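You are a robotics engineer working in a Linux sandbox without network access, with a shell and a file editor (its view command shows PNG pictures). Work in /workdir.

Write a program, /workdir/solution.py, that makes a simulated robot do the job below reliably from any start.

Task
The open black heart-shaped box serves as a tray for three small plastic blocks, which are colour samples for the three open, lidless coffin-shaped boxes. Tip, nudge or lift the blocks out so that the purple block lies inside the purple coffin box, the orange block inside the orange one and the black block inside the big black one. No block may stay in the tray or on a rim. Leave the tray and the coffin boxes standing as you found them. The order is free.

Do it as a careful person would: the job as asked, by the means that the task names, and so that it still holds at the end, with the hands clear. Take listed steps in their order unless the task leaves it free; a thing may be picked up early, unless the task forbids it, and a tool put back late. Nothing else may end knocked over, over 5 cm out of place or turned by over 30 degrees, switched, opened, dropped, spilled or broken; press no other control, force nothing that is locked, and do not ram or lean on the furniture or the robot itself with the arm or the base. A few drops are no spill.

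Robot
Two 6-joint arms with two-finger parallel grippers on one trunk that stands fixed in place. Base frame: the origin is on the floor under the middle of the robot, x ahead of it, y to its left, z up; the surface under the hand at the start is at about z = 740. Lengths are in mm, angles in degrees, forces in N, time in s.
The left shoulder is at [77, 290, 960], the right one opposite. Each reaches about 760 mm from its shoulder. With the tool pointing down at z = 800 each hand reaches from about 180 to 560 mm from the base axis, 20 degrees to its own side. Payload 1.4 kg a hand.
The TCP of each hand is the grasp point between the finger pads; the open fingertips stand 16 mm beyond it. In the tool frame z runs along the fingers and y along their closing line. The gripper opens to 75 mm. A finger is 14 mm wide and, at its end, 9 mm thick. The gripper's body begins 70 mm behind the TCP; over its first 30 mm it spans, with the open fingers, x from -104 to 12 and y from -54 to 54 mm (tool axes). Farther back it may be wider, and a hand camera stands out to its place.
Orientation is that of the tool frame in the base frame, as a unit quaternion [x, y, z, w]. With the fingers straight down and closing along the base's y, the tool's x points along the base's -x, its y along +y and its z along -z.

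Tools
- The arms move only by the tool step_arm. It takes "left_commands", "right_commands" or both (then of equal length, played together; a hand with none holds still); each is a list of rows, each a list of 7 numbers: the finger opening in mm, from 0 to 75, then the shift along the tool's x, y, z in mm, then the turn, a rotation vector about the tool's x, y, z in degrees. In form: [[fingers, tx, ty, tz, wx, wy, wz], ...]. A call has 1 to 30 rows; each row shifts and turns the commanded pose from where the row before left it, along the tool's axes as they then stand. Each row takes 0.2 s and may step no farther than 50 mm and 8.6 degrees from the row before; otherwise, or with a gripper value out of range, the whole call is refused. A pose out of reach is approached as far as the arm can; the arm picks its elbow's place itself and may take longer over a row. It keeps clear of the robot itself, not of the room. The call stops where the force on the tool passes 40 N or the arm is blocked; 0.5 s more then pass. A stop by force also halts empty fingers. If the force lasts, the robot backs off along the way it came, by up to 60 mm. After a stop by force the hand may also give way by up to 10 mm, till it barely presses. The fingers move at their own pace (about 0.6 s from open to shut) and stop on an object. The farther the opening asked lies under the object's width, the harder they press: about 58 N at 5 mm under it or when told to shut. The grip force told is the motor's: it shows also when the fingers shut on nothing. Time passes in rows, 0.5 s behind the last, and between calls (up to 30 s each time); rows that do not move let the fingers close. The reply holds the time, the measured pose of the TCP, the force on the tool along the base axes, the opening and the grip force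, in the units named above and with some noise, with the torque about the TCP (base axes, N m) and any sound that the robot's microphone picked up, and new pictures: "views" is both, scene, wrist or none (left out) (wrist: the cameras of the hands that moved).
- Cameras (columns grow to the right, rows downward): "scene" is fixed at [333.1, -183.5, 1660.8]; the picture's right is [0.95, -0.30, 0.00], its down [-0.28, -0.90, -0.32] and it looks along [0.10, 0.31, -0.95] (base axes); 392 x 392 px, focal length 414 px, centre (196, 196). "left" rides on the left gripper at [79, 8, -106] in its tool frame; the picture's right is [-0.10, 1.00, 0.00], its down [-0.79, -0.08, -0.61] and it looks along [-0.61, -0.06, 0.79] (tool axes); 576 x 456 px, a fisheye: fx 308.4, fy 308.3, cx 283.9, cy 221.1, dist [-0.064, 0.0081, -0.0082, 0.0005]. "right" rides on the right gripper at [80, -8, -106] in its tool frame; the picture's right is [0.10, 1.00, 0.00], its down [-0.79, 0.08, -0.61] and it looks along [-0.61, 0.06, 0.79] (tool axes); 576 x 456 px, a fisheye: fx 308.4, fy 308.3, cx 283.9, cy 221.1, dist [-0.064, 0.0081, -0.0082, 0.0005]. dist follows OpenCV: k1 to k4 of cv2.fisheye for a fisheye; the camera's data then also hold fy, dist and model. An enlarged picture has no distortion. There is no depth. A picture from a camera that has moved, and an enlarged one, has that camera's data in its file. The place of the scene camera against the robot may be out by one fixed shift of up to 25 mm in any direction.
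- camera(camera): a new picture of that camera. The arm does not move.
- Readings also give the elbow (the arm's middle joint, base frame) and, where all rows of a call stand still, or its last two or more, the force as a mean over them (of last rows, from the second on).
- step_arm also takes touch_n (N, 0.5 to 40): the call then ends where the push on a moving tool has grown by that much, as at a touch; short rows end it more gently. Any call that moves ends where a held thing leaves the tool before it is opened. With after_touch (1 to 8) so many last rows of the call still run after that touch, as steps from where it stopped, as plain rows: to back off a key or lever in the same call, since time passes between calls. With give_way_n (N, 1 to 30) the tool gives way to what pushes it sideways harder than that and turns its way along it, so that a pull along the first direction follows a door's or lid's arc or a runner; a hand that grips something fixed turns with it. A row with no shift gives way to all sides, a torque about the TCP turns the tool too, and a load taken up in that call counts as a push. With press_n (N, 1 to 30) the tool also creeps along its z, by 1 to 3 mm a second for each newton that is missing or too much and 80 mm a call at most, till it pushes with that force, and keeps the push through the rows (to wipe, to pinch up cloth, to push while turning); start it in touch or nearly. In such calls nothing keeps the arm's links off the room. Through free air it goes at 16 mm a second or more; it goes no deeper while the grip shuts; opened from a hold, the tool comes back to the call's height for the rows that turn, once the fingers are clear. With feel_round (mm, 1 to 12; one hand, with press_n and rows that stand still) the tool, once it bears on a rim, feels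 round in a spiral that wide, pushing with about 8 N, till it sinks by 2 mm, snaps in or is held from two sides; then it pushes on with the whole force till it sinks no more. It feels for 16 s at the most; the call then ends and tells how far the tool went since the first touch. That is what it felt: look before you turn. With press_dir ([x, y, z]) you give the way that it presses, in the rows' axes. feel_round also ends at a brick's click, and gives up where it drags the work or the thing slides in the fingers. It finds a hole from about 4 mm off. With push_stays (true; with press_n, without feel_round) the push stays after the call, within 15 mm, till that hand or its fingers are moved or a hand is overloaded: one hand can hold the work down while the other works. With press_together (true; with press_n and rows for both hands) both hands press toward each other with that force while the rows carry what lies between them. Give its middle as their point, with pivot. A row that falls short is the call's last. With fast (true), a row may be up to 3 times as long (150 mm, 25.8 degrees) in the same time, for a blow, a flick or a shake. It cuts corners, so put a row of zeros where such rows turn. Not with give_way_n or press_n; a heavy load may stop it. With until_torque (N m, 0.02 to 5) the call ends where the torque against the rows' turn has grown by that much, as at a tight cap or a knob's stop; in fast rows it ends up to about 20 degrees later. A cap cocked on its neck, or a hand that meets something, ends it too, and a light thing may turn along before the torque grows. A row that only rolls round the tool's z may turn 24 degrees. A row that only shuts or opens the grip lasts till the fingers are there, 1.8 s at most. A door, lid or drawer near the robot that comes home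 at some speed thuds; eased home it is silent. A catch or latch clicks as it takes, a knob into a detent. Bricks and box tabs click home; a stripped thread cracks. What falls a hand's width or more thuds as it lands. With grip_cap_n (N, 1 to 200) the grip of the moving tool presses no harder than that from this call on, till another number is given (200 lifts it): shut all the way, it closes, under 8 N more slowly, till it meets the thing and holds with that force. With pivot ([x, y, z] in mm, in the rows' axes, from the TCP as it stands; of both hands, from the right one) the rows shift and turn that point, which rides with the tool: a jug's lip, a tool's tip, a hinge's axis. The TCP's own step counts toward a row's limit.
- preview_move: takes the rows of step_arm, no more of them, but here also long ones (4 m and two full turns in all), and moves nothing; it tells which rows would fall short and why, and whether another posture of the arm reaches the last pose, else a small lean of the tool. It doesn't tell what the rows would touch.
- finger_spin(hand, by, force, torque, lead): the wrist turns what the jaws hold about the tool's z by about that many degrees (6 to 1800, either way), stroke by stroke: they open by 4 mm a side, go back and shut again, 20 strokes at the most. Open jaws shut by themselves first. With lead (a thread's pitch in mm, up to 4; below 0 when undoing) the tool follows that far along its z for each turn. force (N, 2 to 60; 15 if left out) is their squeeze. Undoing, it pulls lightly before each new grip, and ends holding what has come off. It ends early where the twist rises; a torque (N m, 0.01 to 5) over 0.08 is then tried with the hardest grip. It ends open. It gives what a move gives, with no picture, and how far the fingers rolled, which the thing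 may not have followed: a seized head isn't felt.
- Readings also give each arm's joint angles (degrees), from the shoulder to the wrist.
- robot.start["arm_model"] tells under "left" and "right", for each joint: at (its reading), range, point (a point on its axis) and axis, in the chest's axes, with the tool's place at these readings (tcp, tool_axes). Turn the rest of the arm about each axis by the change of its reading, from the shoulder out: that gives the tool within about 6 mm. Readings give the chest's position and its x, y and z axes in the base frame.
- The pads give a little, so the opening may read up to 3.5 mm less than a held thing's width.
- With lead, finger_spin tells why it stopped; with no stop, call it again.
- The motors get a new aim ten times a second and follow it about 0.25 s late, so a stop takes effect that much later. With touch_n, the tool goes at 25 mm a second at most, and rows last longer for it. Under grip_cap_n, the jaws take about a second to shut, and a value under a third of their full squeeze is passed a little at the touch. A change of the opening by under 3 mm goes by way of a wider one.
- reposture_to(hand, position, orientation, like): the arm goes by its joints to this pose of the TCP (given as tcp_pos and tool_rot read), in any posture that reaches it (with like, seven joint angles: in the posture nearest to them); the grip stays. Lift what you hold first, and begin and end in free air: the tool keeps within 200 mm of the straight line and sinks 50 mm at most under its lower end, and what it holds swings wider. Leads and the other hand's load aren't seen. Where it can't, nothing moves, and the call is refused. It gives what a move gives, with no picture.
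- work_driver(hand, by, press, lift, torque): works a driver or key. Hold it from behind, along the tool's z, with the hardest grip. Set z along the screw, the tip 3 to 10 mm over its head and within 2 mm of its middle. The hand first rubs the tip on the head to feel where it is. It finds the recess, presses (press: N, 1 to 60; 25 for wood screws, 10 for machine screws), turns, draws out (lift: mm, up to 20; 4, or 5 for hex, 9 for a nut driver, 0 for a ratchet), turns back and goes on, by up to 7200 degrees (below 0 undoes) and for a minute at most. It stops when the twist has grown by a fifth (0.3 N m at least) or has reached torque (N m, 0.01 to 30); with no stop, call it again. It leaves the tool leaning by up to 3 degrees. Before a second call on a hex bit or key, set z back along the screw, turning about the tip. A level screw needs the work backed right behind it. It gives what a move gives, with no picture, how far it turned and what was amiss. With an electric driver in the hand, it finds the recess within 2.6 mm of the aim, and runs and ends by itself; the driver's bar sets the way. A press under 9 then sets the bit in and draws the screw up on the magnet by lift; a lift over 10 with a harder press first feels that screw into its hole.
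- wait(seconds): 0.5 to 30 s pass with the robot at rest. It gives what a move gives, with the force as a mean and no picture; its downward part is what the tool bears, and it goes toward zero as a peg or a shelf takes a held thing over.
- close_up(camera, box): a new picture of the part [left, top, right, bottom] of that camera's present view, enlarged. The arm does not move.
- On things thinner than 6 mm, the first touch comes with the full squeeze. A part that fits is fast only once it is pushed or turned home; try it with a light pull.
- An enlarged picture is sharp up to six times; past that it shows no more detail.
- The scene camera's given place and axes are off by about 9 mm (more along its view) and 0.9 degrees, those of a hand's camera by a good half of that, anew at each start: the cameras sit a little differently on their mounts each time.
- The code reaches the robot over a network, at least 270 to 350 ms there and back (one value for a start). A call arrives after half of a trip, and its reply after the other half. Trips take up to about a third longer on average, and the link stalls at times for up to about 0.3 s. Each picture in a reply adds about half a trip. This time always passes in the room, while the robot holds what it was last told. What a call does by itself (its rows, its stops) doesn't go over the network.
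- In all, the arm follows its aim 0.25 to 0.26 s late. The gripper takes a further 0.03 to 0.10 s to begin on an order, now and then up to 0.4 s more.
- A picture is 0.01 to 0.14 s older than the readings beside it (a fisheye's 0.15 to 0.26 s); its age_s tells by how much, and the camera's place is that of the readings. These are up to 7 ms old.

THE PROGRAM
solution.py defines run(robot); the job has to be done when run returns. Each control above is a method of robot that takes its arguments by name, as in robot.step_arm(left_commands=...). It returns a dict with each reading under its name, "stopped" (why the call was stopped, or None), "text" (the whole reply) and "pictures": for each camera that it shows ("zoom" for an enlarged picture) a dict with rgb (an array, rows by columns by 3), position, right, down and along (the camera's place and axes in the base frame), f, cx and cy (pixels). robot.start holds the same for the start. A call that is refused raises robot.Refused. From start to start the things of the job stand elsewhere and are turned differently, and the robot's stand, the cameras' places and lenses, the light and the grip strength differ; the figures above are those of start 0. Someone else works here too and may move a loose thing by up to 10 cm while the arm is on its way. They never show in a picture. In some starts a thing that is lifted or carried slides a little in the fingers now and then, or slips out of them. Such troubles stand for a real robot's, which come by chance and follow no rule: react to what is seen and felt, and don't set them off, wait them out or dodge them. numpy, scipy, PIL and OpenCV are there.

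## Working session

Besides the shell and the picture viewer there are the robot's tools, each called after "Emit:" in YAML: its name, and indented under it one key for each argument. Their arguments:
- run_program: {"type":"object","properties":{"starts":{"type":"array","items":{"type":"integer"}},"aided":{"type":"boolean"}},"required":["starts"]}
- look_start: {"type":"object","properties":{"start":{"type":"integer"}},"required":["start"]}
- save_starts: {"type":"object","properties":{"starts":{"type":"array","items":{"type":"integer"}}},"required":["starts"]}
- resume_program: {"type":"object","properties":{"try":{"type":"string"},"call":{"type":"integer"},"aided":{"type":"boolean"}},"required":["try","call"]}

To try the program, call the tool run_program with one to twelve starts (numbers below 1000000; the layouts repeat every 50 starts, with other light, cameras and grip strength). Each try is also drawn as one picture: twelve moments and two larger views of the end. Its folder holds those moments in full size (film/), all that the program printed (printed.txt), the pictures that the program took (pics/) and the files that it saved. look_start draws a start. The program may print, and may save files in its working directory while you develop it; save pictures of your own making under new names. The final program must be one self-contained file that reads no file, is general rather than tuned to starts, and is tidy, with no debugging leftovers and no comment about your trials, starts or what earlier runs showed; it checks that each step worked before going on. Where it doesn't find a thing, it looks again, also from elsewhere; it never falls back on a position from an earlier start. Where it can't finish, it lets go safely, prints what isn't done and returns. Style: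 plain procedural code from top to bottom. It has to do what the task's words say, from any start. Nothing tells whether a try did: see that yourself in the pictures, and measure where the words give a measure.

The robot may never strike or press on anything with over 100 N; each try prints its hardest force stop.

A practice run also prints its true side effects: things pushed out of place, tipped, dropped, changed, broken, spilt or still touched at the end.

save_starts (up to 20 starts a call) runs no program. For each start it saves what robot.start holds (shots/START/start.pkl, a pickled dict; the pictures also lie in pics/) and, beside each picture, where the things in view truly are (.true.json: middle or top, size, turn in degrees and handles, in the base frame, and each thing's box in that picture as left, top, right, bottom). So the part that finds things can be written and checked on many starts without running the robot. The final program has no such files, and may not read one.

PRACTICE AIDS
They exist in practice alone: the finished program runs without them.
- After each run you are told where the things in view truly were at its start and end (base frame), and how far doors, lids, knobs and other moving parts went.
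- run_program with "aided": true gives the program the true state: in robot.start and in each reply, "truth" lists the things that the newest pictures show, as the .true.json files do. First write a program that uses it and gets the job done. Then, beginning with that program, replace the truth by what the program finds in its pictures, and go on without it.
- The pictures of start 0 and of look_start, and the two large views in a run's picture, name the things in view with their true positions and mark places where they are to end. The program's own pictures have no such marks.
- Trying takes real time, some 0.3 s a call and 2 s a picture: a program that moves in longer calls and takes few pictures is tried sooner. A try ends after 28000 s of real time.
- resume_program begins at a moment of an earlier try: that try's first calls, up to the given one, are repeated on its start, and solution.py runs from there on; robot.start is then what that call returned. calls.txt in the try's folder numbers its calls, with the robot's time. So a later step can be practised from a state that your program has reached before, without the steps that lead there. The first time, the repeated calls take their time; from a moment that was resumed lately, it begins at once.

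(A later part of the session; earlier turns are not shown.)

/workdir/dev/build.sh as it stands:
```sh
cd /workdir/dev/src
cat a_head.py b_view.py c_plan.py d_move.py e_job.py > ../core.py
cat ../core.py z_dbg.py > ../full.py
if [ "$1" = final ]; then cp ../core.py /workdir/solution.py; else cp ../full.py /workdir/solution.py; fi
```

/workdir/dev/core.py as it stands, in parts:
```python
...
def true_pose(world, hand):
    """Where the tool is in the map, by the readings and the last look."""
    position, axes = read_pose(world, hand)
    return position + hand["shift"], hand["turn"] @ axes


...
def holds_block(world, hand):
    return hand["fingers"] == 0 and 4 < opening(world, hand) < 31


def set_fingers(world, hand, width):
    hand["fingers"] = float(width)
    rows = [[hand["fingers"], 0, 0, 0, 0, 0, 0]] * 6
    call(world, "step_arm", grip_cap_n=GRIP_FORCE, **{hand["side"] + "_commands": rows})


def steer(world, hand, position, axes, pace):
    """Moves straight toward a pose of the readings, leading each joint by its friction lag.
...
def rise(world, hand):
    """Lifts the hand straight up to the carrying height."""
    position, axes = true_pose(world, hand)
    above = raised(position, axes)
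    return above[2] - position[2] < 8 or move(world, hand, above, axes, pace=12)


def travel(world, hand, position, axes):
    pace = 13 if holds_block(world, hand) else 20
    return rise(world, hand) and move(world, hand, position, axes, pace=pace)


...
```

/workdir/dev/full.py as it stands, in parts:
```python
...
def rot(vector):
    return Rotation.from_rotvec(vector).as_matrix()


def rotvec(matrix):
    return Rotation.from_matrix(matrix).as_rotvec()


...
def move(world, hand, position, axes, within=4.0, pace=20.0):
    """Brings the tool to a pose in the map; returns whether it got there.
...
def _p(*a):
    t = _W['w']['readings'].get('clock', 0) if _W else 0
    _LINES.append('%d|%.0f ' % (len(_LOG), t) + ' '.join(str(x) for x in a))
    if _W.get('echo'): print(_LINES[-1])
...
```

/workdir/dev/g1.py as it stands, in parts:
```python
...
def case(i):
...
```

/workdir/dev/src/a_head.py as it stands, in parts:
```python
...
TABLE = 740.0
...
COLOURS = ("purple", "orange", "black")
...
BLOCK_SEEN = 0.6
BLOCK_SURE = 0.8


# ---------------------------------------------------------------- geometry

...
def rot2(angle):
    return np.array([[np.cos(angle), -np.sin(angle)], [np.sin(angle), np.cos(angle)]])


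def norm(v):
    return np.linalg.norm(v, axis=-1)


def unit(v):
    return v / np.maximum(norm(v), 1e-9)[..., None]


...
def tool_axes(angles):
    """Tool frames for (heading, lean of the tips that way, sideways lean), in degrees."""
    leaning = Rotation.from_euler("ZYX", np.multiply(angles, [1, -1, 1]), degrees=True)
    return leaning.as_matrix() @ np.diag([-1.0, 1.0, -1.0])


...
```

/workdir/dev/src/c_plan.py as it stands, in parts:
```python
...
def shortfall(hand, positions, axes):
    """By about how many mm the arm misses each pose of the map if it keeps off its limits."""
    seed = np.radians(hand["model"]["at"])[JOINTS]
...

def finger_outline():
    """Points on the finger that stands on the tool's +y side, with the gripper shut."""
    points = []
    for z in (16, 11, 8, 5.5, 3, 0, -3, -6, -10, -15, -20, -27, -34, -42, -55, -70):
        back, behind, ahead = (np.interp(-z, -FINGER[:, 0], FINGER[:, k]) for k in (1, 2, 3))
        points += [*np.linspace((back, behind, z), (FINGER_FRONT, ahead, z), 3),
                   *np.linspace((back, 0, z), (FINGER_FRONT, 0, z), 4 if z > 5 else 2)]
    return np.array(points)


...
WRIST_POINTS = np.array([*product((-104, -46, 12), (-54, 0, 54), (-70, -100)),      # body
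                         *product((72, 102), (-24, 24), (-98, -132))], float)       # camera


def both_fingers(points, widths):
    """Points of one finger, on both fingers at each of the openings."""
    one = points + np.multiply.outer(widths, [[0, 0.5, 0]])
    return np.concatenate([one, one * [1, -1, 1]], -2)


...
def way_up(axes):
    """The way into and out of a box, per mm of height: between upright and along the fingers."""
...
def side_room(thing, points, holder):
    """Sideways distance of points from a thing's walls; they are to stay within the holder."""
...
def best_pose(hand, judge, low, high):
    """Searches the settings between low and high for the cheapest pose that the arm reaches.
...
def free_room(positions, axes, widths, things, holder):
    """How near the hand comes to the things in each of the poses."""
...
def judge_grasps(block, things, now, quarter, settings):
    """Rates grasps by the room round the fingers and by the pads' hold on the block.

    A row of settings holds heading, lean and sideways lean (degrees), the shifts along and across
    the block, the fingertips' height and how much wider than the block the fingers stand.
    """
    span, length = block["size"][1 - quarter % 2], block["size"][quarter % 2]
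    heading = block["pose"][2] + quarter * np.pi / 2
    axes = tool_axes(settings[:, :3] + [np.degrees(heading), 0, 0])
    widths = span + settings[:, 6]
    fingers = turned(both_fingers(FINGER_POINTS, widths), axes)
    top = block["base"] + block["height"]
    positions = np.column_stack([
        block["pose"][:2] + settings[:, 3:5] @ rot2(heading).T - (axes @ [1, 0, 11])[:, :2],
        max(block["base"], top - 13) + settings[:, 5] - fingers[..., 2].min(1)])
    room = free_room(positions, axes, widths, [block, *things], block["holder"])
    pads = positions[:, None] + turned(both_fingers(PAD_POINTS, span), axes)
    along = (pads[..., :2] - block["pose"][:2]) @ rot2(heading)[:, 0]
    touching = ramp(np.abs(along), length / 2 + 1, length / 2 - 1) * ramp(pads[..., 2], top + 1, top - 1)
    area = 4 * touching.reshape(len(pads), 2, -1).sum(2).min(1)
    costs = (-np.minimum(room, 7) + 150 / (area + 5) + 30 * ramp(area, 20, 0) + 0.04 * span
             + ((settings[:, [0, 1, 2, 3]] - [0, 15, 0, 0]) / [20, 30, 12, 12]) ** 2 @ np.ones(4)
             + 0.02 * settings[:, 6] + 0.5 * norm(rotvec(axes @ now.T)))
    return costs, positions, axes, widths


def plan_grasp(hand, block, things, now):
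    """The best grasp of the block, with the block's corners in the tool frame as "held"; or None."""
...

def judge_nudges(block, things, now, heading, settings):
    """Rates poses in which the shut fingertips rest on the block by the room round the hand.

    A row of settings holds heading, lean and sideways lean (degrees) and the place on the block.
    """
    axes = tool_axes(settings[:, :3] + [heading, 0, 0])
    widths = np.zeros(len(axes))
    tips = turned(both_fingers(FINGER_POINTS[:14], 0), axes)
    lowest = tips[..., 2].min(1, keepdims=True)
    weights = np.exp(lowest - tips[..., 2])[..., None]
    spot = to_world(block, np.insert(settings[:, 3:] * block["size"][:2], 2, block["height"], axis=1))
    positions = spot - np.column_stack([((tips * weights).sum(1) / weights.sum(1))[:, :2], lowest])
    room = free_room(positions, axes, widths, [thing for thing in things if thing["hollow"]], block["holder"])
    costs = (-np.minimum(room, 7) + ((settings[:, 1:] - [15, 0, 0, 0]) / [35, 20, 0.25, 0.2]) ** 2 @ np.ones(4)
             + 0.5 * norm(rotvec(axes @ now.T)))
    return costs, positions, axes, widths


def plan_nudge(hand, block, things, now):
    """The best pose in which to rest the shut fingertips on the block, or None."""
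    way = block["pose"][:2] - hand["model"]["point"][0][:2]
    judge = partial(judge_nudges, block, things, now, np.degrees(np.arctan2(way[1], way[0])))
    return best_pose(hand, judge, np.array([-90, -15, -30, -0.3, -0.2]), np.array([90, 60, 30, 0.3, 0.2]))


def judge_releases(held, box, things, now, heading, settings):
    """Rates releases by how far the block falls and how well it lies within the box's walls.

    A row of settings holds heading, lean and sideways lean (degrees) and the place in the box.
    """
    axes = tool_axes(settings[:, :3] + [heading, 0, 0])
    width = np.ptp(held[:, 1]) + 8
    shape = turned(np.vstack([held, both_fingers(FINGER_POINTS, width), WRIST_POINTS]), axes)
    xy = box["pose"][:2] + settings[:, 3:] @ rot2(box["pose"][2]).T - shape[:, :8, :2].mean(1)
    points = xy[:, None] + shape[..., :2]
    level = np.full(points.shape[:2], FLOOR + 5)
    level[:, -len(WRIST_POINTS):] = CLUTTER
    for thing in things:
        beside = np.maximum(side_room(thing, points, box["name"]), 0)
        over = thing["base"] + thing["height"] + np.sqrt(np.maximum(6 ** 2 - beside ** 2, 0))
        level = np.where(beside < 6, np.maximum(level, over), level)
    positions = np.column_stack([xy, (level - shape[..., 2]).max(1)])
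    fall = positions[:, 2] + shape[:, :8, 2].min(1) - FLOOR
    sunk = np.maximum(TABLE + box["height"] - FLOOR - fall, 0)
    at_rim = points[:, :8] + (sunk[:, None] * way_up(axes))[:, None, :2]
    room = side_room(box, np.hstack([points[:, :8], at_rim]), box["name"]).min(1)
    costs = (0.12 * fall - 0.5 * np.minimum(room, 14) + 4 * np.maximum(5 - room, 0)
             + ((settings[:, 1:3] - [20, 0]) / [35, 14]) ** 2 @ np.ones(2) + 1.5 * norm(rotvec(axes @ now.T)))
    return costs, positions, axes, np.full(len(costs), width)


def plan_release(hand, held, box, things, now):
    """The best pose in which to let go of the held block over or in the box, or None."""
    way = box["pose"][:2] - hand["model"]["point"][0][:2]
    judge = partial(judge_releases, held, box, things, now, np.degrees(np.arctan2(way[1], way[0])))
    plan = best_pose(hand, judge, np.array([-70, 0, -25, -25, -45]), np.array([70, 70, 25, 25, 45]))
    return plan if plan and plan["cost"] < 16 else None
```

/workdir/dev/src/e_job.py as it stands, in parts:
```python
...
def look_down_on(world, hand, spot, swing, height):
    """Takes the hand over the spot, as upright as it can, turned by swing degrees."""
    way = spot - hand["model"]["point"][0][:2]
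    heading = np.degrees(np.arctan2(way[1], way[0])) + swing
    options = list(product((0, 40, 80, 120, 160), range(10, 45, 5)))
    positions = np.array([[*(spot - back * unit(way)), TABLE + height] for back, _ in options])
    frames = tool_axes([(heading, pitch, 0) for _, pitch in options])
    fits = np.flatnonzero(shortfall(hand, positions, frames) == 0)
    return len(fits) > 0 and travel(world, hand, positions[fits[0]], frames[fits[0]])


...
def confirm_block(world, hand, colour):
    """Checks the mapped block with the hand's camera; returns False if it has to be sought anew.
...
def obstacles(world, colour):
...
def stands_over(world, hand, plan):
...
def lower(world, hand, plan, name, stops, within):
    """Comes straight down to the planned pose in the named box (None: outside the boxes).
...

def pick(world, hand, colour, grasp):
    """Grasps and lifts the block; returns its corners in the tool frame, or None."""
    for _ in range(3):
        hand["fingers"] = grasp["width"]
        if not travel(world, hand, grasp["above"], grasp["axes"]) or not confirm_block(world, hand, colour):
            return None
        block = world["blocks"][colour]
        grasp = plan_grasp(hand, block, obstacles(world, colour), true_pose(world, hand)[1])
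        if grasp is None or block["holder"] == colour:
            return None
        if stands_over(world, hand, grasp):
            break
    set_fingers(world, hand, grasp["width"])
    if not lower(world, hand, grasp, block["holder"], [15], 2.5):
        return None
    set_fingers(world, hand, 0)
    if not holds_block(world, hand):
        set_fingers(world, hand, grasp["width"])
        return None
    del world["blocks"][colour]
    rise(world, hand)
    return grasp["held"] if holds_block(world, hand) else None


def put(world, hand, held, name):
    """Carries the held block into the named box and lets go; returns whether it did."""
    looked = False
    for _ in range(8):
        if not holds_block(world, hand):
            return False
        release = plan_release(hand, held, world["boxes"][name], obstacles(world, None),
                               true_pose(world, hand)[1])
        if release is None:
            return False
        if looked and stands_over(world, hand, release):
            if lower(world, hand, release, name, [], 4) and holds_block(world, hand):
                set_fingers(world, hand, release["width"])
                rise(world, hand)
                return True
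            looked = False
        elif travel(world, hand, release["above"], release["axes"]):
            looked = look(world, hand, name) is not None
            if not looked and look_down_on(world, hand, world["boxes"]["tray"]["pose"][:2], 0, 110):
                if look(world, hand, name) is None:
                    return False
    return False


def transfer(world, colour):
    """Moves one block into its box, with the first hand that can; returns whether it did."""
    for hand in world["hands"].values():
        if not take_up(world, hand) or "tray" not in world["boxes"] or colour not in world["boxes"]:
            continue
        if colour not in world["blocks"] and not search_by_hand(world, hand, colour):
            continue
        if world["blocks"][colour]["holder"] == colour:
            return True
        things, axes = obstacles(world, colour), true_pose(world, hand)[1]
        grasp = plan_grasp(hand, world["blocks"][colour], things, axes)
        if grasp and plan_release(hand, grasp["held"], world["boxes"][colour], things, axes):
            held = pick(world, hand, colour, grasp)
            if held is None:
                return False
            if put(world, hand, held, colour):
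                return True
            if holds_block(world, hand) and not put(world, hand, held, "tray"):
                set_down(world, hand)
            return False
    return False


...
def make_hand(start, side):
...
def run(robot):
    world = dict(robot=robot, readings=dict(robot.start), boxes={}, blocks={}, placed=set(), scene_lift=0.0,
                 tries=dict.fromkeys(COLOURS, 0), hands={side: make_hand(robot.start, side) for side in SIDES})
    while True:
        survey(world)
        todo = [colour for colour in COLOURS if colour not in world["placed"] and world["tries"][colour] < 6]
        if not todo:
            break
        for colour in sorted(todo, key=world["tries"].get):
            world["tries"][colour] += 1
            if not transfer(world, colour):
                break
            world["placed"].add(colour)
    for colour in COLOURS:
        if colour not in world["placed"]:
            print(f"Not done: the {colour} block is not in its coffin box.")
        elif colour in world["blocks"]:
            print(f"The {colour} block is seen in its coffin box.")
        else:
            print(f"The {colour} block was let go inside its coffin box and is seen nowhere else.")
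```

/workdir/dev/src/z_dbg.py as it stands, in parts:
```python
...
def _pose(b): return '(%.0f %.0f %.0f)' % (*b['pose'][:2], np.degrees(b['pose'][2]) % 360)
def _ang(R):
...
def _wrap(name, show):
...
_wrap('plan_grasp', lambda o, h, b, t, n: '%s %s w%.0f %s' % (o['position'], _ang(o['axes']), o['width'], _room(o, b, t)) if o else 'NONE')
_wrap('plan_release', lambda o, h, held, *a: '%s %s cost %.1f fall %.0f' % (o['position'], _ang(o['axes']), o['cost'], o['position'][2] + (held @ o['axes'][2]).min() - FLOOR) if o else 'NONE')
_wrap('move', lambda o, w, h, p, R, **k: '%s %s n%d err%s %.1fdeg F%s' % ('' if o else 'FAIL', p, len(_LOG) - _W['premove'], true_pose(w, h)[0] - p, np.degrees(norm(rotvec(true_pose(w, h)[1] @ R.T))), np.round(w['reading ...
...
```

View /workdir/m.png

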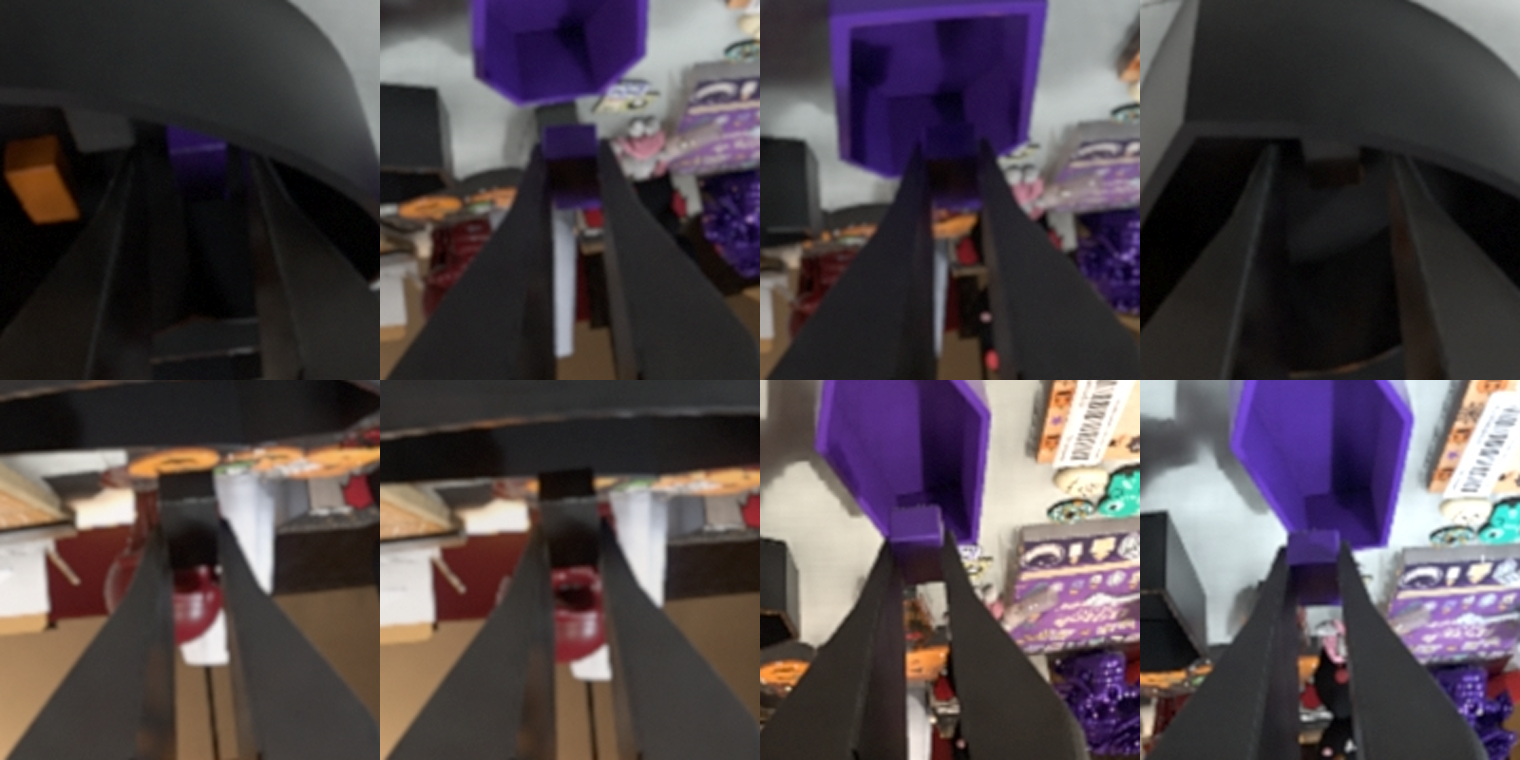

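```bash
cd /workdir/dev; python - <<'E'
s=open('src/a_head.py').read()
s=s.replace('''BLOCK_SURE = 0.8
''','''BLOCK_SURE = 0.8
EASY_GRASP = 3.5                        # a dearer grasp leaves the fingers next to no room
TRIES = 6                               # for each block
''')
open('src/a_head.py','w').write(s)

s=open('src/c_plan.py').read()
s=s.replace('''    return best_pose(hand, judge, np.array([-90, -15, -30, -0.3, -0.2]), np.array([90, 60, 30, 0.3, 0.2]))
''','''    plan = best_pose(hand, judge, np.array([-70, -15, -30, -0.3, -0.2]), np.array([70, 60, 30, 0.3, 0.2]))
    if plan is None or plan["cost"] > 2:
        return None
    draws = np.array([reach * rot2(angle)[:, 0] for reach in (14, 22) for angle in np.arange(24) * np.pi / 12])
    shifts = np.insert(draws, 2, 0, axis=1)
    clear = np.min([side_room(thing, block["pose"][:2] + draws, block["holder"]) + 12 * (not thing["hollow"])
                    for thing in things], 0)
    frames = np.tile(plan["axes"], (len(draws), 1, 1))
    room = free_room(plan["position"] + shifts, frames, np.zeros(len(draws)), boxes, block["holder"])
    merit = clear + 2 * np.minimum(room, 12) - shortfall(hand, plan["position"] + shifts, frames)
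    return dict(plan, draw=shifts[merit.argmax()])
''')
s=s.replace('''    """The best pose in which to rest the shut fingertips on the block, or None."""
    way = block["pose"][:2] - hand["model"]["point"][0][:2]
    judge = partial(judge_nudges, block, things, now, np.degrees(np.arctan2(way[1], way[0])))
''','''    """Where to rest the shut fingertips on the block, and the "draw" into the open; or None."""
    boxes = [thing for thing in things if thing["hollow"]]
    judge = partial(judge_nudges, block, boxes, now, bearing(hand, block["pose"]))
''')
s=s.replace("def judge_nudges(block, things, now, heading, settings):","def judge_nudges(block, boxes, now, heading, settings):")
s=s.replace('''[thing for thing in things if thing["hollow"]], block["holder"])''','''boxes, block["holder"])''')
s=s.replace('''    way = box["pose"][:2] - hand["model"]["point"][0][:2]
    judge = partial(judge_releases, held, box, things, now, np.degrees(np.arctan2(way[1], way[0])))
''','''    judge = partial(judge_releases, held, box, things, now, bearing(hand, box["pose"]))
''')
s=s.replace('''def finger_outline():''','''def bearing(hand, spot):
    """The direction from the hand's shoulder to the spot, in degrees."""
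    x, y = spot[:2] - hand["model"]["point"][0][:2]
    return np.degrees(np.arctan2(y, x))


def finger_outline():''')
s=s.replace('''    costs = (-np.minimum(room, 7) + 150 / (area + 5)''','''    costs = (-np.minimum(room, 7) + np.maximum(-room, 0) + 150 / (area + 5)''')
s=s.replace('''def judge_releases(held''','''def judge_releases(held''')
open('src/c_plan.py','w').write(s)

s=open('src/e_job.py').read()
s=s.replace('''    way = spot - hand["model"]["point"][0][:2]
    heading = np.degrees(np.arctan2(way[1], way[0])) + swing
    options = list(product((0, 40, 80, 120, 160), range(10, 45, 5)))
    positions = np.array([[*(spot - back * unit(way)), TABLE + height] for back, _ in options])
    frames = tool_axes([(heading, pitch, 0) for _, pitch in options])
''','''    heading = bearing(hand, spot)
    way = rot2(np.radians(heading))[:, 0]
    options = list(product((0, 40, 80, 120, 160), range(10, 45, 5)))
    positions = np.array([[*(spot - back * way), TABLE + height] for back, _ in options])
    frames = tool_axes([(heading + swing, pitch, 0) for _, pitch in options])
''')
a=s.index("def pick(world, hand, colour, grasp):"); b=s.index("def put(world")
s=s[:a]+'''def plan_pick(world, hand, colour, may_nudge):
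    """A grasp of the block, or a nudge where it lies too near to something for that; or None."""
    block, things, axes = world["blocks"][colour], obstacles(world, colour), true_pose(world, hand)[1]
    grasp = plan_grasp(hand, block, things, axes)
    if may_nudge and (grasp is None or grasp["cost"] > EASY_GRASP):
        return plan_nudge(hand, block, things, axes) or grasp
    return grasp


def nudge(world, hand, colour, plan):
    """Rests the shut fingertips lightly on the block and draws it into the open."""
    block = world["blocks"][colour]
    set_fingers(world, hand, 0)
    hover = dict(plan, position=plan["position"] + 4 * way_up(plan["axes"]))
    if lower(world, hand, hover, block["holder"], [], 2.5):
        pressing = plan["position"] - [0, 0, 3] - hand["shift"]
        for position in (pressing, pressing + plan["draw"]):
            steer(world, hand, position, hand["turn"].T @ plan["axes"], 4)
        block["pose"][:2] += (true_pose(world, hand)[0] - plan["position"])[:2]
    rise(world, hand)


def pick(world, hand, colour, plan):
    """Grasps and lifts the block; returns its corners in the tool frame, or None."""
    nudges = 0
    for _ in range(8):
        hand["fingers"] = max(plan["width"], 25.0)
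        if not travel(world, hand, plan["above"], plan["axes"]) or not confirm_block(world, hand, colour):
            return None
        plan = plan_pick(world, hand, colour, nudges < 2)
        if plan is None or world["blocks"][colour]["holder"] == colour:
            return None
        if stands_over(world, hand, plan):
            if "held" in plan:
                break
            nudge(world, hand, colour, plan)
            nudges += 1
    else:
        return None
    set_fingers(world, hand, plan["width"])
    if not lower(world, hand, plan, world["blocks"][colour]["holder"], [15], 2.5):
        return None
    set_fingers(world, hand, 0)
    if not holds_block(world, hand):
        set_fingers(world, hand, plan["width"])
        return None
    del world["blocks"][colour]
    rise(world, hand)
    return plan["held"] if holds_block(world, hand) else None


'''+s[b:]
s=s.replace('''        things, axes = obstacles(world, colour), true_pose(world, hand)[1]
        grasp = plan_grasp(hand, world["blocks"][colour], things, axes)
        if grasp and plan_release(hand, grasp["held"], world["boxes"][colour], things, axes):
            held = pick(world, hand, colour, grasp)
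''','''        plan = plan_pick(world, hand, colour, True)
        if plan and plan_release(hand, plan.get("held", USUAL_HOLD), world["boxes"][colour],
                                 obstacles(world, colour), plan["axes"]):
            held = pick(world, hand, colour, plan)
''')
s=s.replace('''        todo = [colour for colour in COLOURS if colour not in world["placed"] and world["tries"][colour] < 6]
        if not todo:
            break
        for colour in sorted(todo, key=world["tries"].get):
            world["tries"][colour] += 1
            if not transfer(world, colour):
                break
            world["placed"].add(colour)
''','''        todo = [c for c in COLOURS if c not in world["placed"] and world["tries"][c] < TRIES]
        if not todo:
            break
        colour = min(todo, key=world["tries"].get)
        world["tries"][colour] += 1
        if transfer(world, colour):
            world["placed"].add(colour)
''')
open('src/e_job.py','w').write(s)
s=open('src/c_plan.py').read()
s=s.replace('''

def both_fingers(''','''USUAL_HOLD = np.array(list(product((-14, 12), (-6.4, 6.4), (11, 21))))              # a block's corners


def both_fingers(''').replace("# camera\n\nUSUAL","# camera\nUSUAL")
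open('src/c_plan.py','w').write(s)
s=open('src/z_dbg.py').read()
s=s.replace("_wrap('plan_release'","_wrap('plan_nudge', lambda o, *a: '%s %s cost %.1f draw %s' % (o['position'], _ang(o['axes']), o['cost'], o['draw']) if o else 'NONE')\n_wrap('nudge', lambda o, w, h, c, p: '%s to %s' % (c, _pose(w['blocks'][c])))\n_wrap('plan_release'")
open('src/z_dbg.py','w').write(s)
E
grep -n -B3 -A3 USUAL src/c_plan.py; sh build.sh
cat > g3.py <<'E'
import sys
sys.argv=[sys.argv[0],sys.argv[1],sys.argv[2],'','core']
from g1 import *
def ang(R):
    e = Rotation.from_matrix(R @ np.diag([-1., 1, -1])).as_euler('ZYX', degrees=True); return '[%.0f %.0f %.0f]' % (e[0], -e[1], e[2])
for i in (15,18,36,2,12,39,46,47,8,37,44,5,53,45,58,24,9,61,25,56,43,10)[int(sys.argv[1])::int(sys.argv[2])]:
    s,st,boxes,B,c,n,gap=case(i); th=[*boxes.values(),*B.values()];h=make_hand(st,'left');t='%d %s gap %.0f'%(i,c[0],gap)
    for k in range(2):
        p=plan_nudge(h,n,th,tool_axes([-35,15,0]))
        if not p: t+=' NO NUDGE';break
        n=dict(n,pose=n['pose']+p['draw']*0.8)
        g=plan_grasp(h,n,th,p['axes']); t+=' | nudge %s %.1f %.0fmm -> grasp %s'%(ang(p['axes']),p['cost'],norm(p['draw']),'%.1f'%g['cost'] if g else None)
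        if g and g['cost']<EASY_GRASP:break
    print(t,flush=True)
E
export OMP_NUM_THREADS=1; (timeout 560 python g3.py 0 2 > ga.txt &  timeout 560 python g3.py 1 2 > gb.txt; wait); cat ga.txt gb.txt | sort -n
```

```text
64-PAD_POINTS = np.array([(x, 0, z) for x in range(-11, 7, 2) for z in range(15, 2, -2) if x > z - 22])
65-WRIST_POINTS = np.array([*product((-104, -46, 12), (-54, 0, 54), (-70, -100)),      # body
66-                         *product((72, 102), (-24, 24), (-98, -132))], float)       # camera
67:USUAL_HOLD = np.array(list(product((-14, 12), (-6.4, 6.4), (11, 21))))              # a block's corners
68-
69-
70-def both_fingers(points, widths):
2 p gap 2 | nudge [-96 12 30] -2.6 22mm -> grasp 3.2
5 b gap 4 | nudge [35 7 -18] -5.2 22mm -> grasp 1.4
8 p gap 4 | nudge [-96 13 30] -1.8 22mm -> grasp 3.4
9 b gap 7 | nudge [35 31 -23] -4.4 22mm -> grasp 0.8
10 b gap 14 | nudge [12 25 -12] -6.1 22mm -> grasp 0.7
12 p gap 3 | nudge [30 7 -21] -3.3 14mm -> grasp 3.6 | nudge [13 12 -2] -6.5 22mm -> grasp 3.1
15 b gap 1 | nudge [9 9 -11] -4.7 14mm -> grasp 6.2 | nudge [-14 15 -3] -6.8 14mm -> grasp 0.9
18 o gap 1 | nudge [-98 9 19] -5.2 22mm -> grasp 3.8 | nudge [-40 12 3] -6.9 14mm -> grasp 1.7
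24 p gap 7 | nudge [-6 13 -3] -6.7 14mm -> grasp 5.0 | nudge [-34 16 -1] -7.0 14mm -> grasp 2.8
25 p gap 8 | nudge [-32 6 -6] -6.7 14mm -> grasp 2.3
36 p gap 1 | nudge [8 9 -7] -6.4 14mm -> grasp 7.2 | nudge [-25 15 -2] -6.9 14mm -> grasp 3.8
37 b gap 4 | nudge [-97 16 30] -3.0 22mm -> grasp 3.3
39 o gap 3 | nudge [-92 6 11] -5.9 14mm -> grasp 5.0 | nudge [-42 18 5] -6.8 14mm -> grasp 1.9
43 o gap 13 | nudge [-34 15 0] -7.0 14mm -> grasp 2.0
44 p gap 4 | nudge [30 7 -16] -5.4 14mm -> grasp 4.5 | nudge [12 13 -5] -6.5 22mm -> grasp 3.0
45 o gap 6 | nudge [-80 18 7] -6.4 14mm -> grasp 6.0 | nudge [-34 20 0] -6.9 22mm -> grasp 0.6
46 b gap 4 | nudge [-97 29 25] -2.3 22mm -> grasp 3.0
47 b gap 4 | nudge [34 34 -13] -3.7 22mm -> grasp 2.1
53 p gap 5 | nudge [-33 24 -8] -6.4 14mm -> grasp 8.3 | nudge [-35 23 1] -6.9 14mm -> grasp 2.1
56 b gap 11 | nudge [-94 21 19] -5.4 22mm -> grasp 1.2
58 p gap 6 | nudge [-11 9 -3] -6.7 14mm -> grasp 6.2 | nudge [-35 15 0] -7.0 14mm -> grasp 3.4
61 o gap 7 | nudge [-99 25 23] -3.9 22mm -> grasp 2.2
```

```bash
cd /workdir/dev; python - <<'E'
s=open('src/c_plan.py').read()
a=s.index("    draws = np.array([reach"); b=s.index("def judge_releases")
s=s[:a]+'''    draws = np.array([(*rot2(k * np.pi / 12)[:, 0] * length, 0) for length in (14, 22) for k in range(24)])
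    ends, frames = plan["position"] + draws, np.tile(plan["axes"], (len(draws), 1, 1))
    clear = np.min([side_room(thing, block["pose"] + draws, block["holder"]) + 15 * (not thing["hollow"])
                    for thing in things], 0)
    room = free_room(ends, frames, np.zeros(len(draws)), boxes, block["holder"])
    return dict(plan, draw=draws[np.argmax(clear + 1.5 * room - 3 * shortfall(hand, ends, frames))])


'''+s[b:]
s=s.replace('''    costs = (-np.minimum(room, 7) + ((settings[:, 1:] - [15, 0, 0, 0]) / [35, 20, 0.25, 0.2]) ** 2 @ np.ones(4)
             + 0.5 * norm(rotvec(axes @ now.T)))''','''    costs = (-np.minimum(room, 6) + 0.5 * norm(rotvec(axes @ now.T))
             + norm((settings - [0, 15, 0, 0, 0]) / [80, 35, 20, 0.25, 0.2]) ** 2)''')
s=s.replace("+ ((settings[:, [0, 1, 2, 3]] - [0, 15, 0, 0]) / [20, 30, 12, 12]) ** 2 @ np.ones(4)","+ norm((settings[:, :4] - [0, 15, 0, 0]) / [20, 30, 12, 12]) ** 2")
s=s.replace("+ ((settings[:, 1:3] - [20, 0]) / [35, 14]) ** 2 @ np.ones(2) +","+ norm((settings[:, 1:3] - [20, 0]) / [35, 14]) ** 2 +")
open('src/c_plan.py','w').write(s)
E
sh build.sh
cat > x3_tail.py <<'E'

_travel = travel; _CH = dict(n=0)
def travel(world, hand, position, axes):
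    if holds_block(world, hand) and _CH['n'] < _MAXDROPS:
        rng = _CH.setdefault('rng', np.random.default_rng(int(abs(world['robot'].start['left_force'][0]) * 1000 + abs(world['robot'].start['right_force'][1]) * 100 + world['robot'].start['left_tcp_pos'][0] * 10)))
        here, frame = true_pose(world, hand)
        if norm(here[:2] - position[:2]) > 60 and rng.random() < 0.75:
            _CH['n'] += 1; f = rng.uniform(*_RANGE)
            rise(world, hand); here, frame = true_pose(world, hand)
            move(world, hand, here + f * (position - here), rot(f * rotvec(axes @ frame.T)) @ frame, pace=13)
            set_fingers(world, hand, 22); set_fingers(world, hand, 0); _p('DROP', '%.2f' % f, true_pose(world, hand)[0])
    return _travel(world, hand, position, axes)
_MAXDROPS = 2; _RANGE = (0.05, 0.75)
E
cat full.py x3_tail.py > ../solution.py; export OMP_NUM_THREADS=1; (timeout 560 python g3.py 0 4 > ga.txt &  timeout 560 python g3.py 1 4 > gb.txt; wait); cat ga.txt gb.txt | sort -n
```

```text
8 p gap 4 | nudge [-96 12 30] -1.1 22mm -> grasp 3.4
9 b gap 7 | nudge [35 31 -21] -3.0 22mm -> grasp 0.7
10 b gap 14 | nudge [-22 35 -7] -5.2 22mm -> grasp -0.0
12 p gap 3 | nudge [30 6 -22] -2.6 14mm -> grasp 3.6 | nudge [-2 15 -7] -5.4 22mm -> grasp 2.8
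15 b gap 1 | nudge [7 9 -11] -4.1 14mm -> grasp 6.1 | nudge [-18 15 -3] -5.8 14mm -> grasp 0.9
18 o gap 1 | nudge [-102 11 8] -4.3 22mm -> grasp 2.2
37 b gap 4 | nudge [-97 18 23] -1.8 22mm -> grasp 3.4
39 o gap 3 | nudge [-85 9 11] -4.4 14mm -> grasp 5.6 | nudge [-43 16 7] -5.7 14mm -> grasp 0.4
43 o gap 13 | nudge [-35 15 0] -6.0 14mm -> grasp 2.0
45 o gap 6 | nudge [-45 17 12] -5.4 14mm -> grasp 4.9 | nudge [-32 20 -0] -5.9 22mm -> grasp 0.2
53 p gap 5 | nudge [-34 24 -6] -5.6 14mm -> grasp 5.6 | nudge [-36 22 0] -5.9 14mm -> grasp 1.2
61 o gap 7 | nudge [-81 29 25] -2.8 22mm -> grasp 3.2
```

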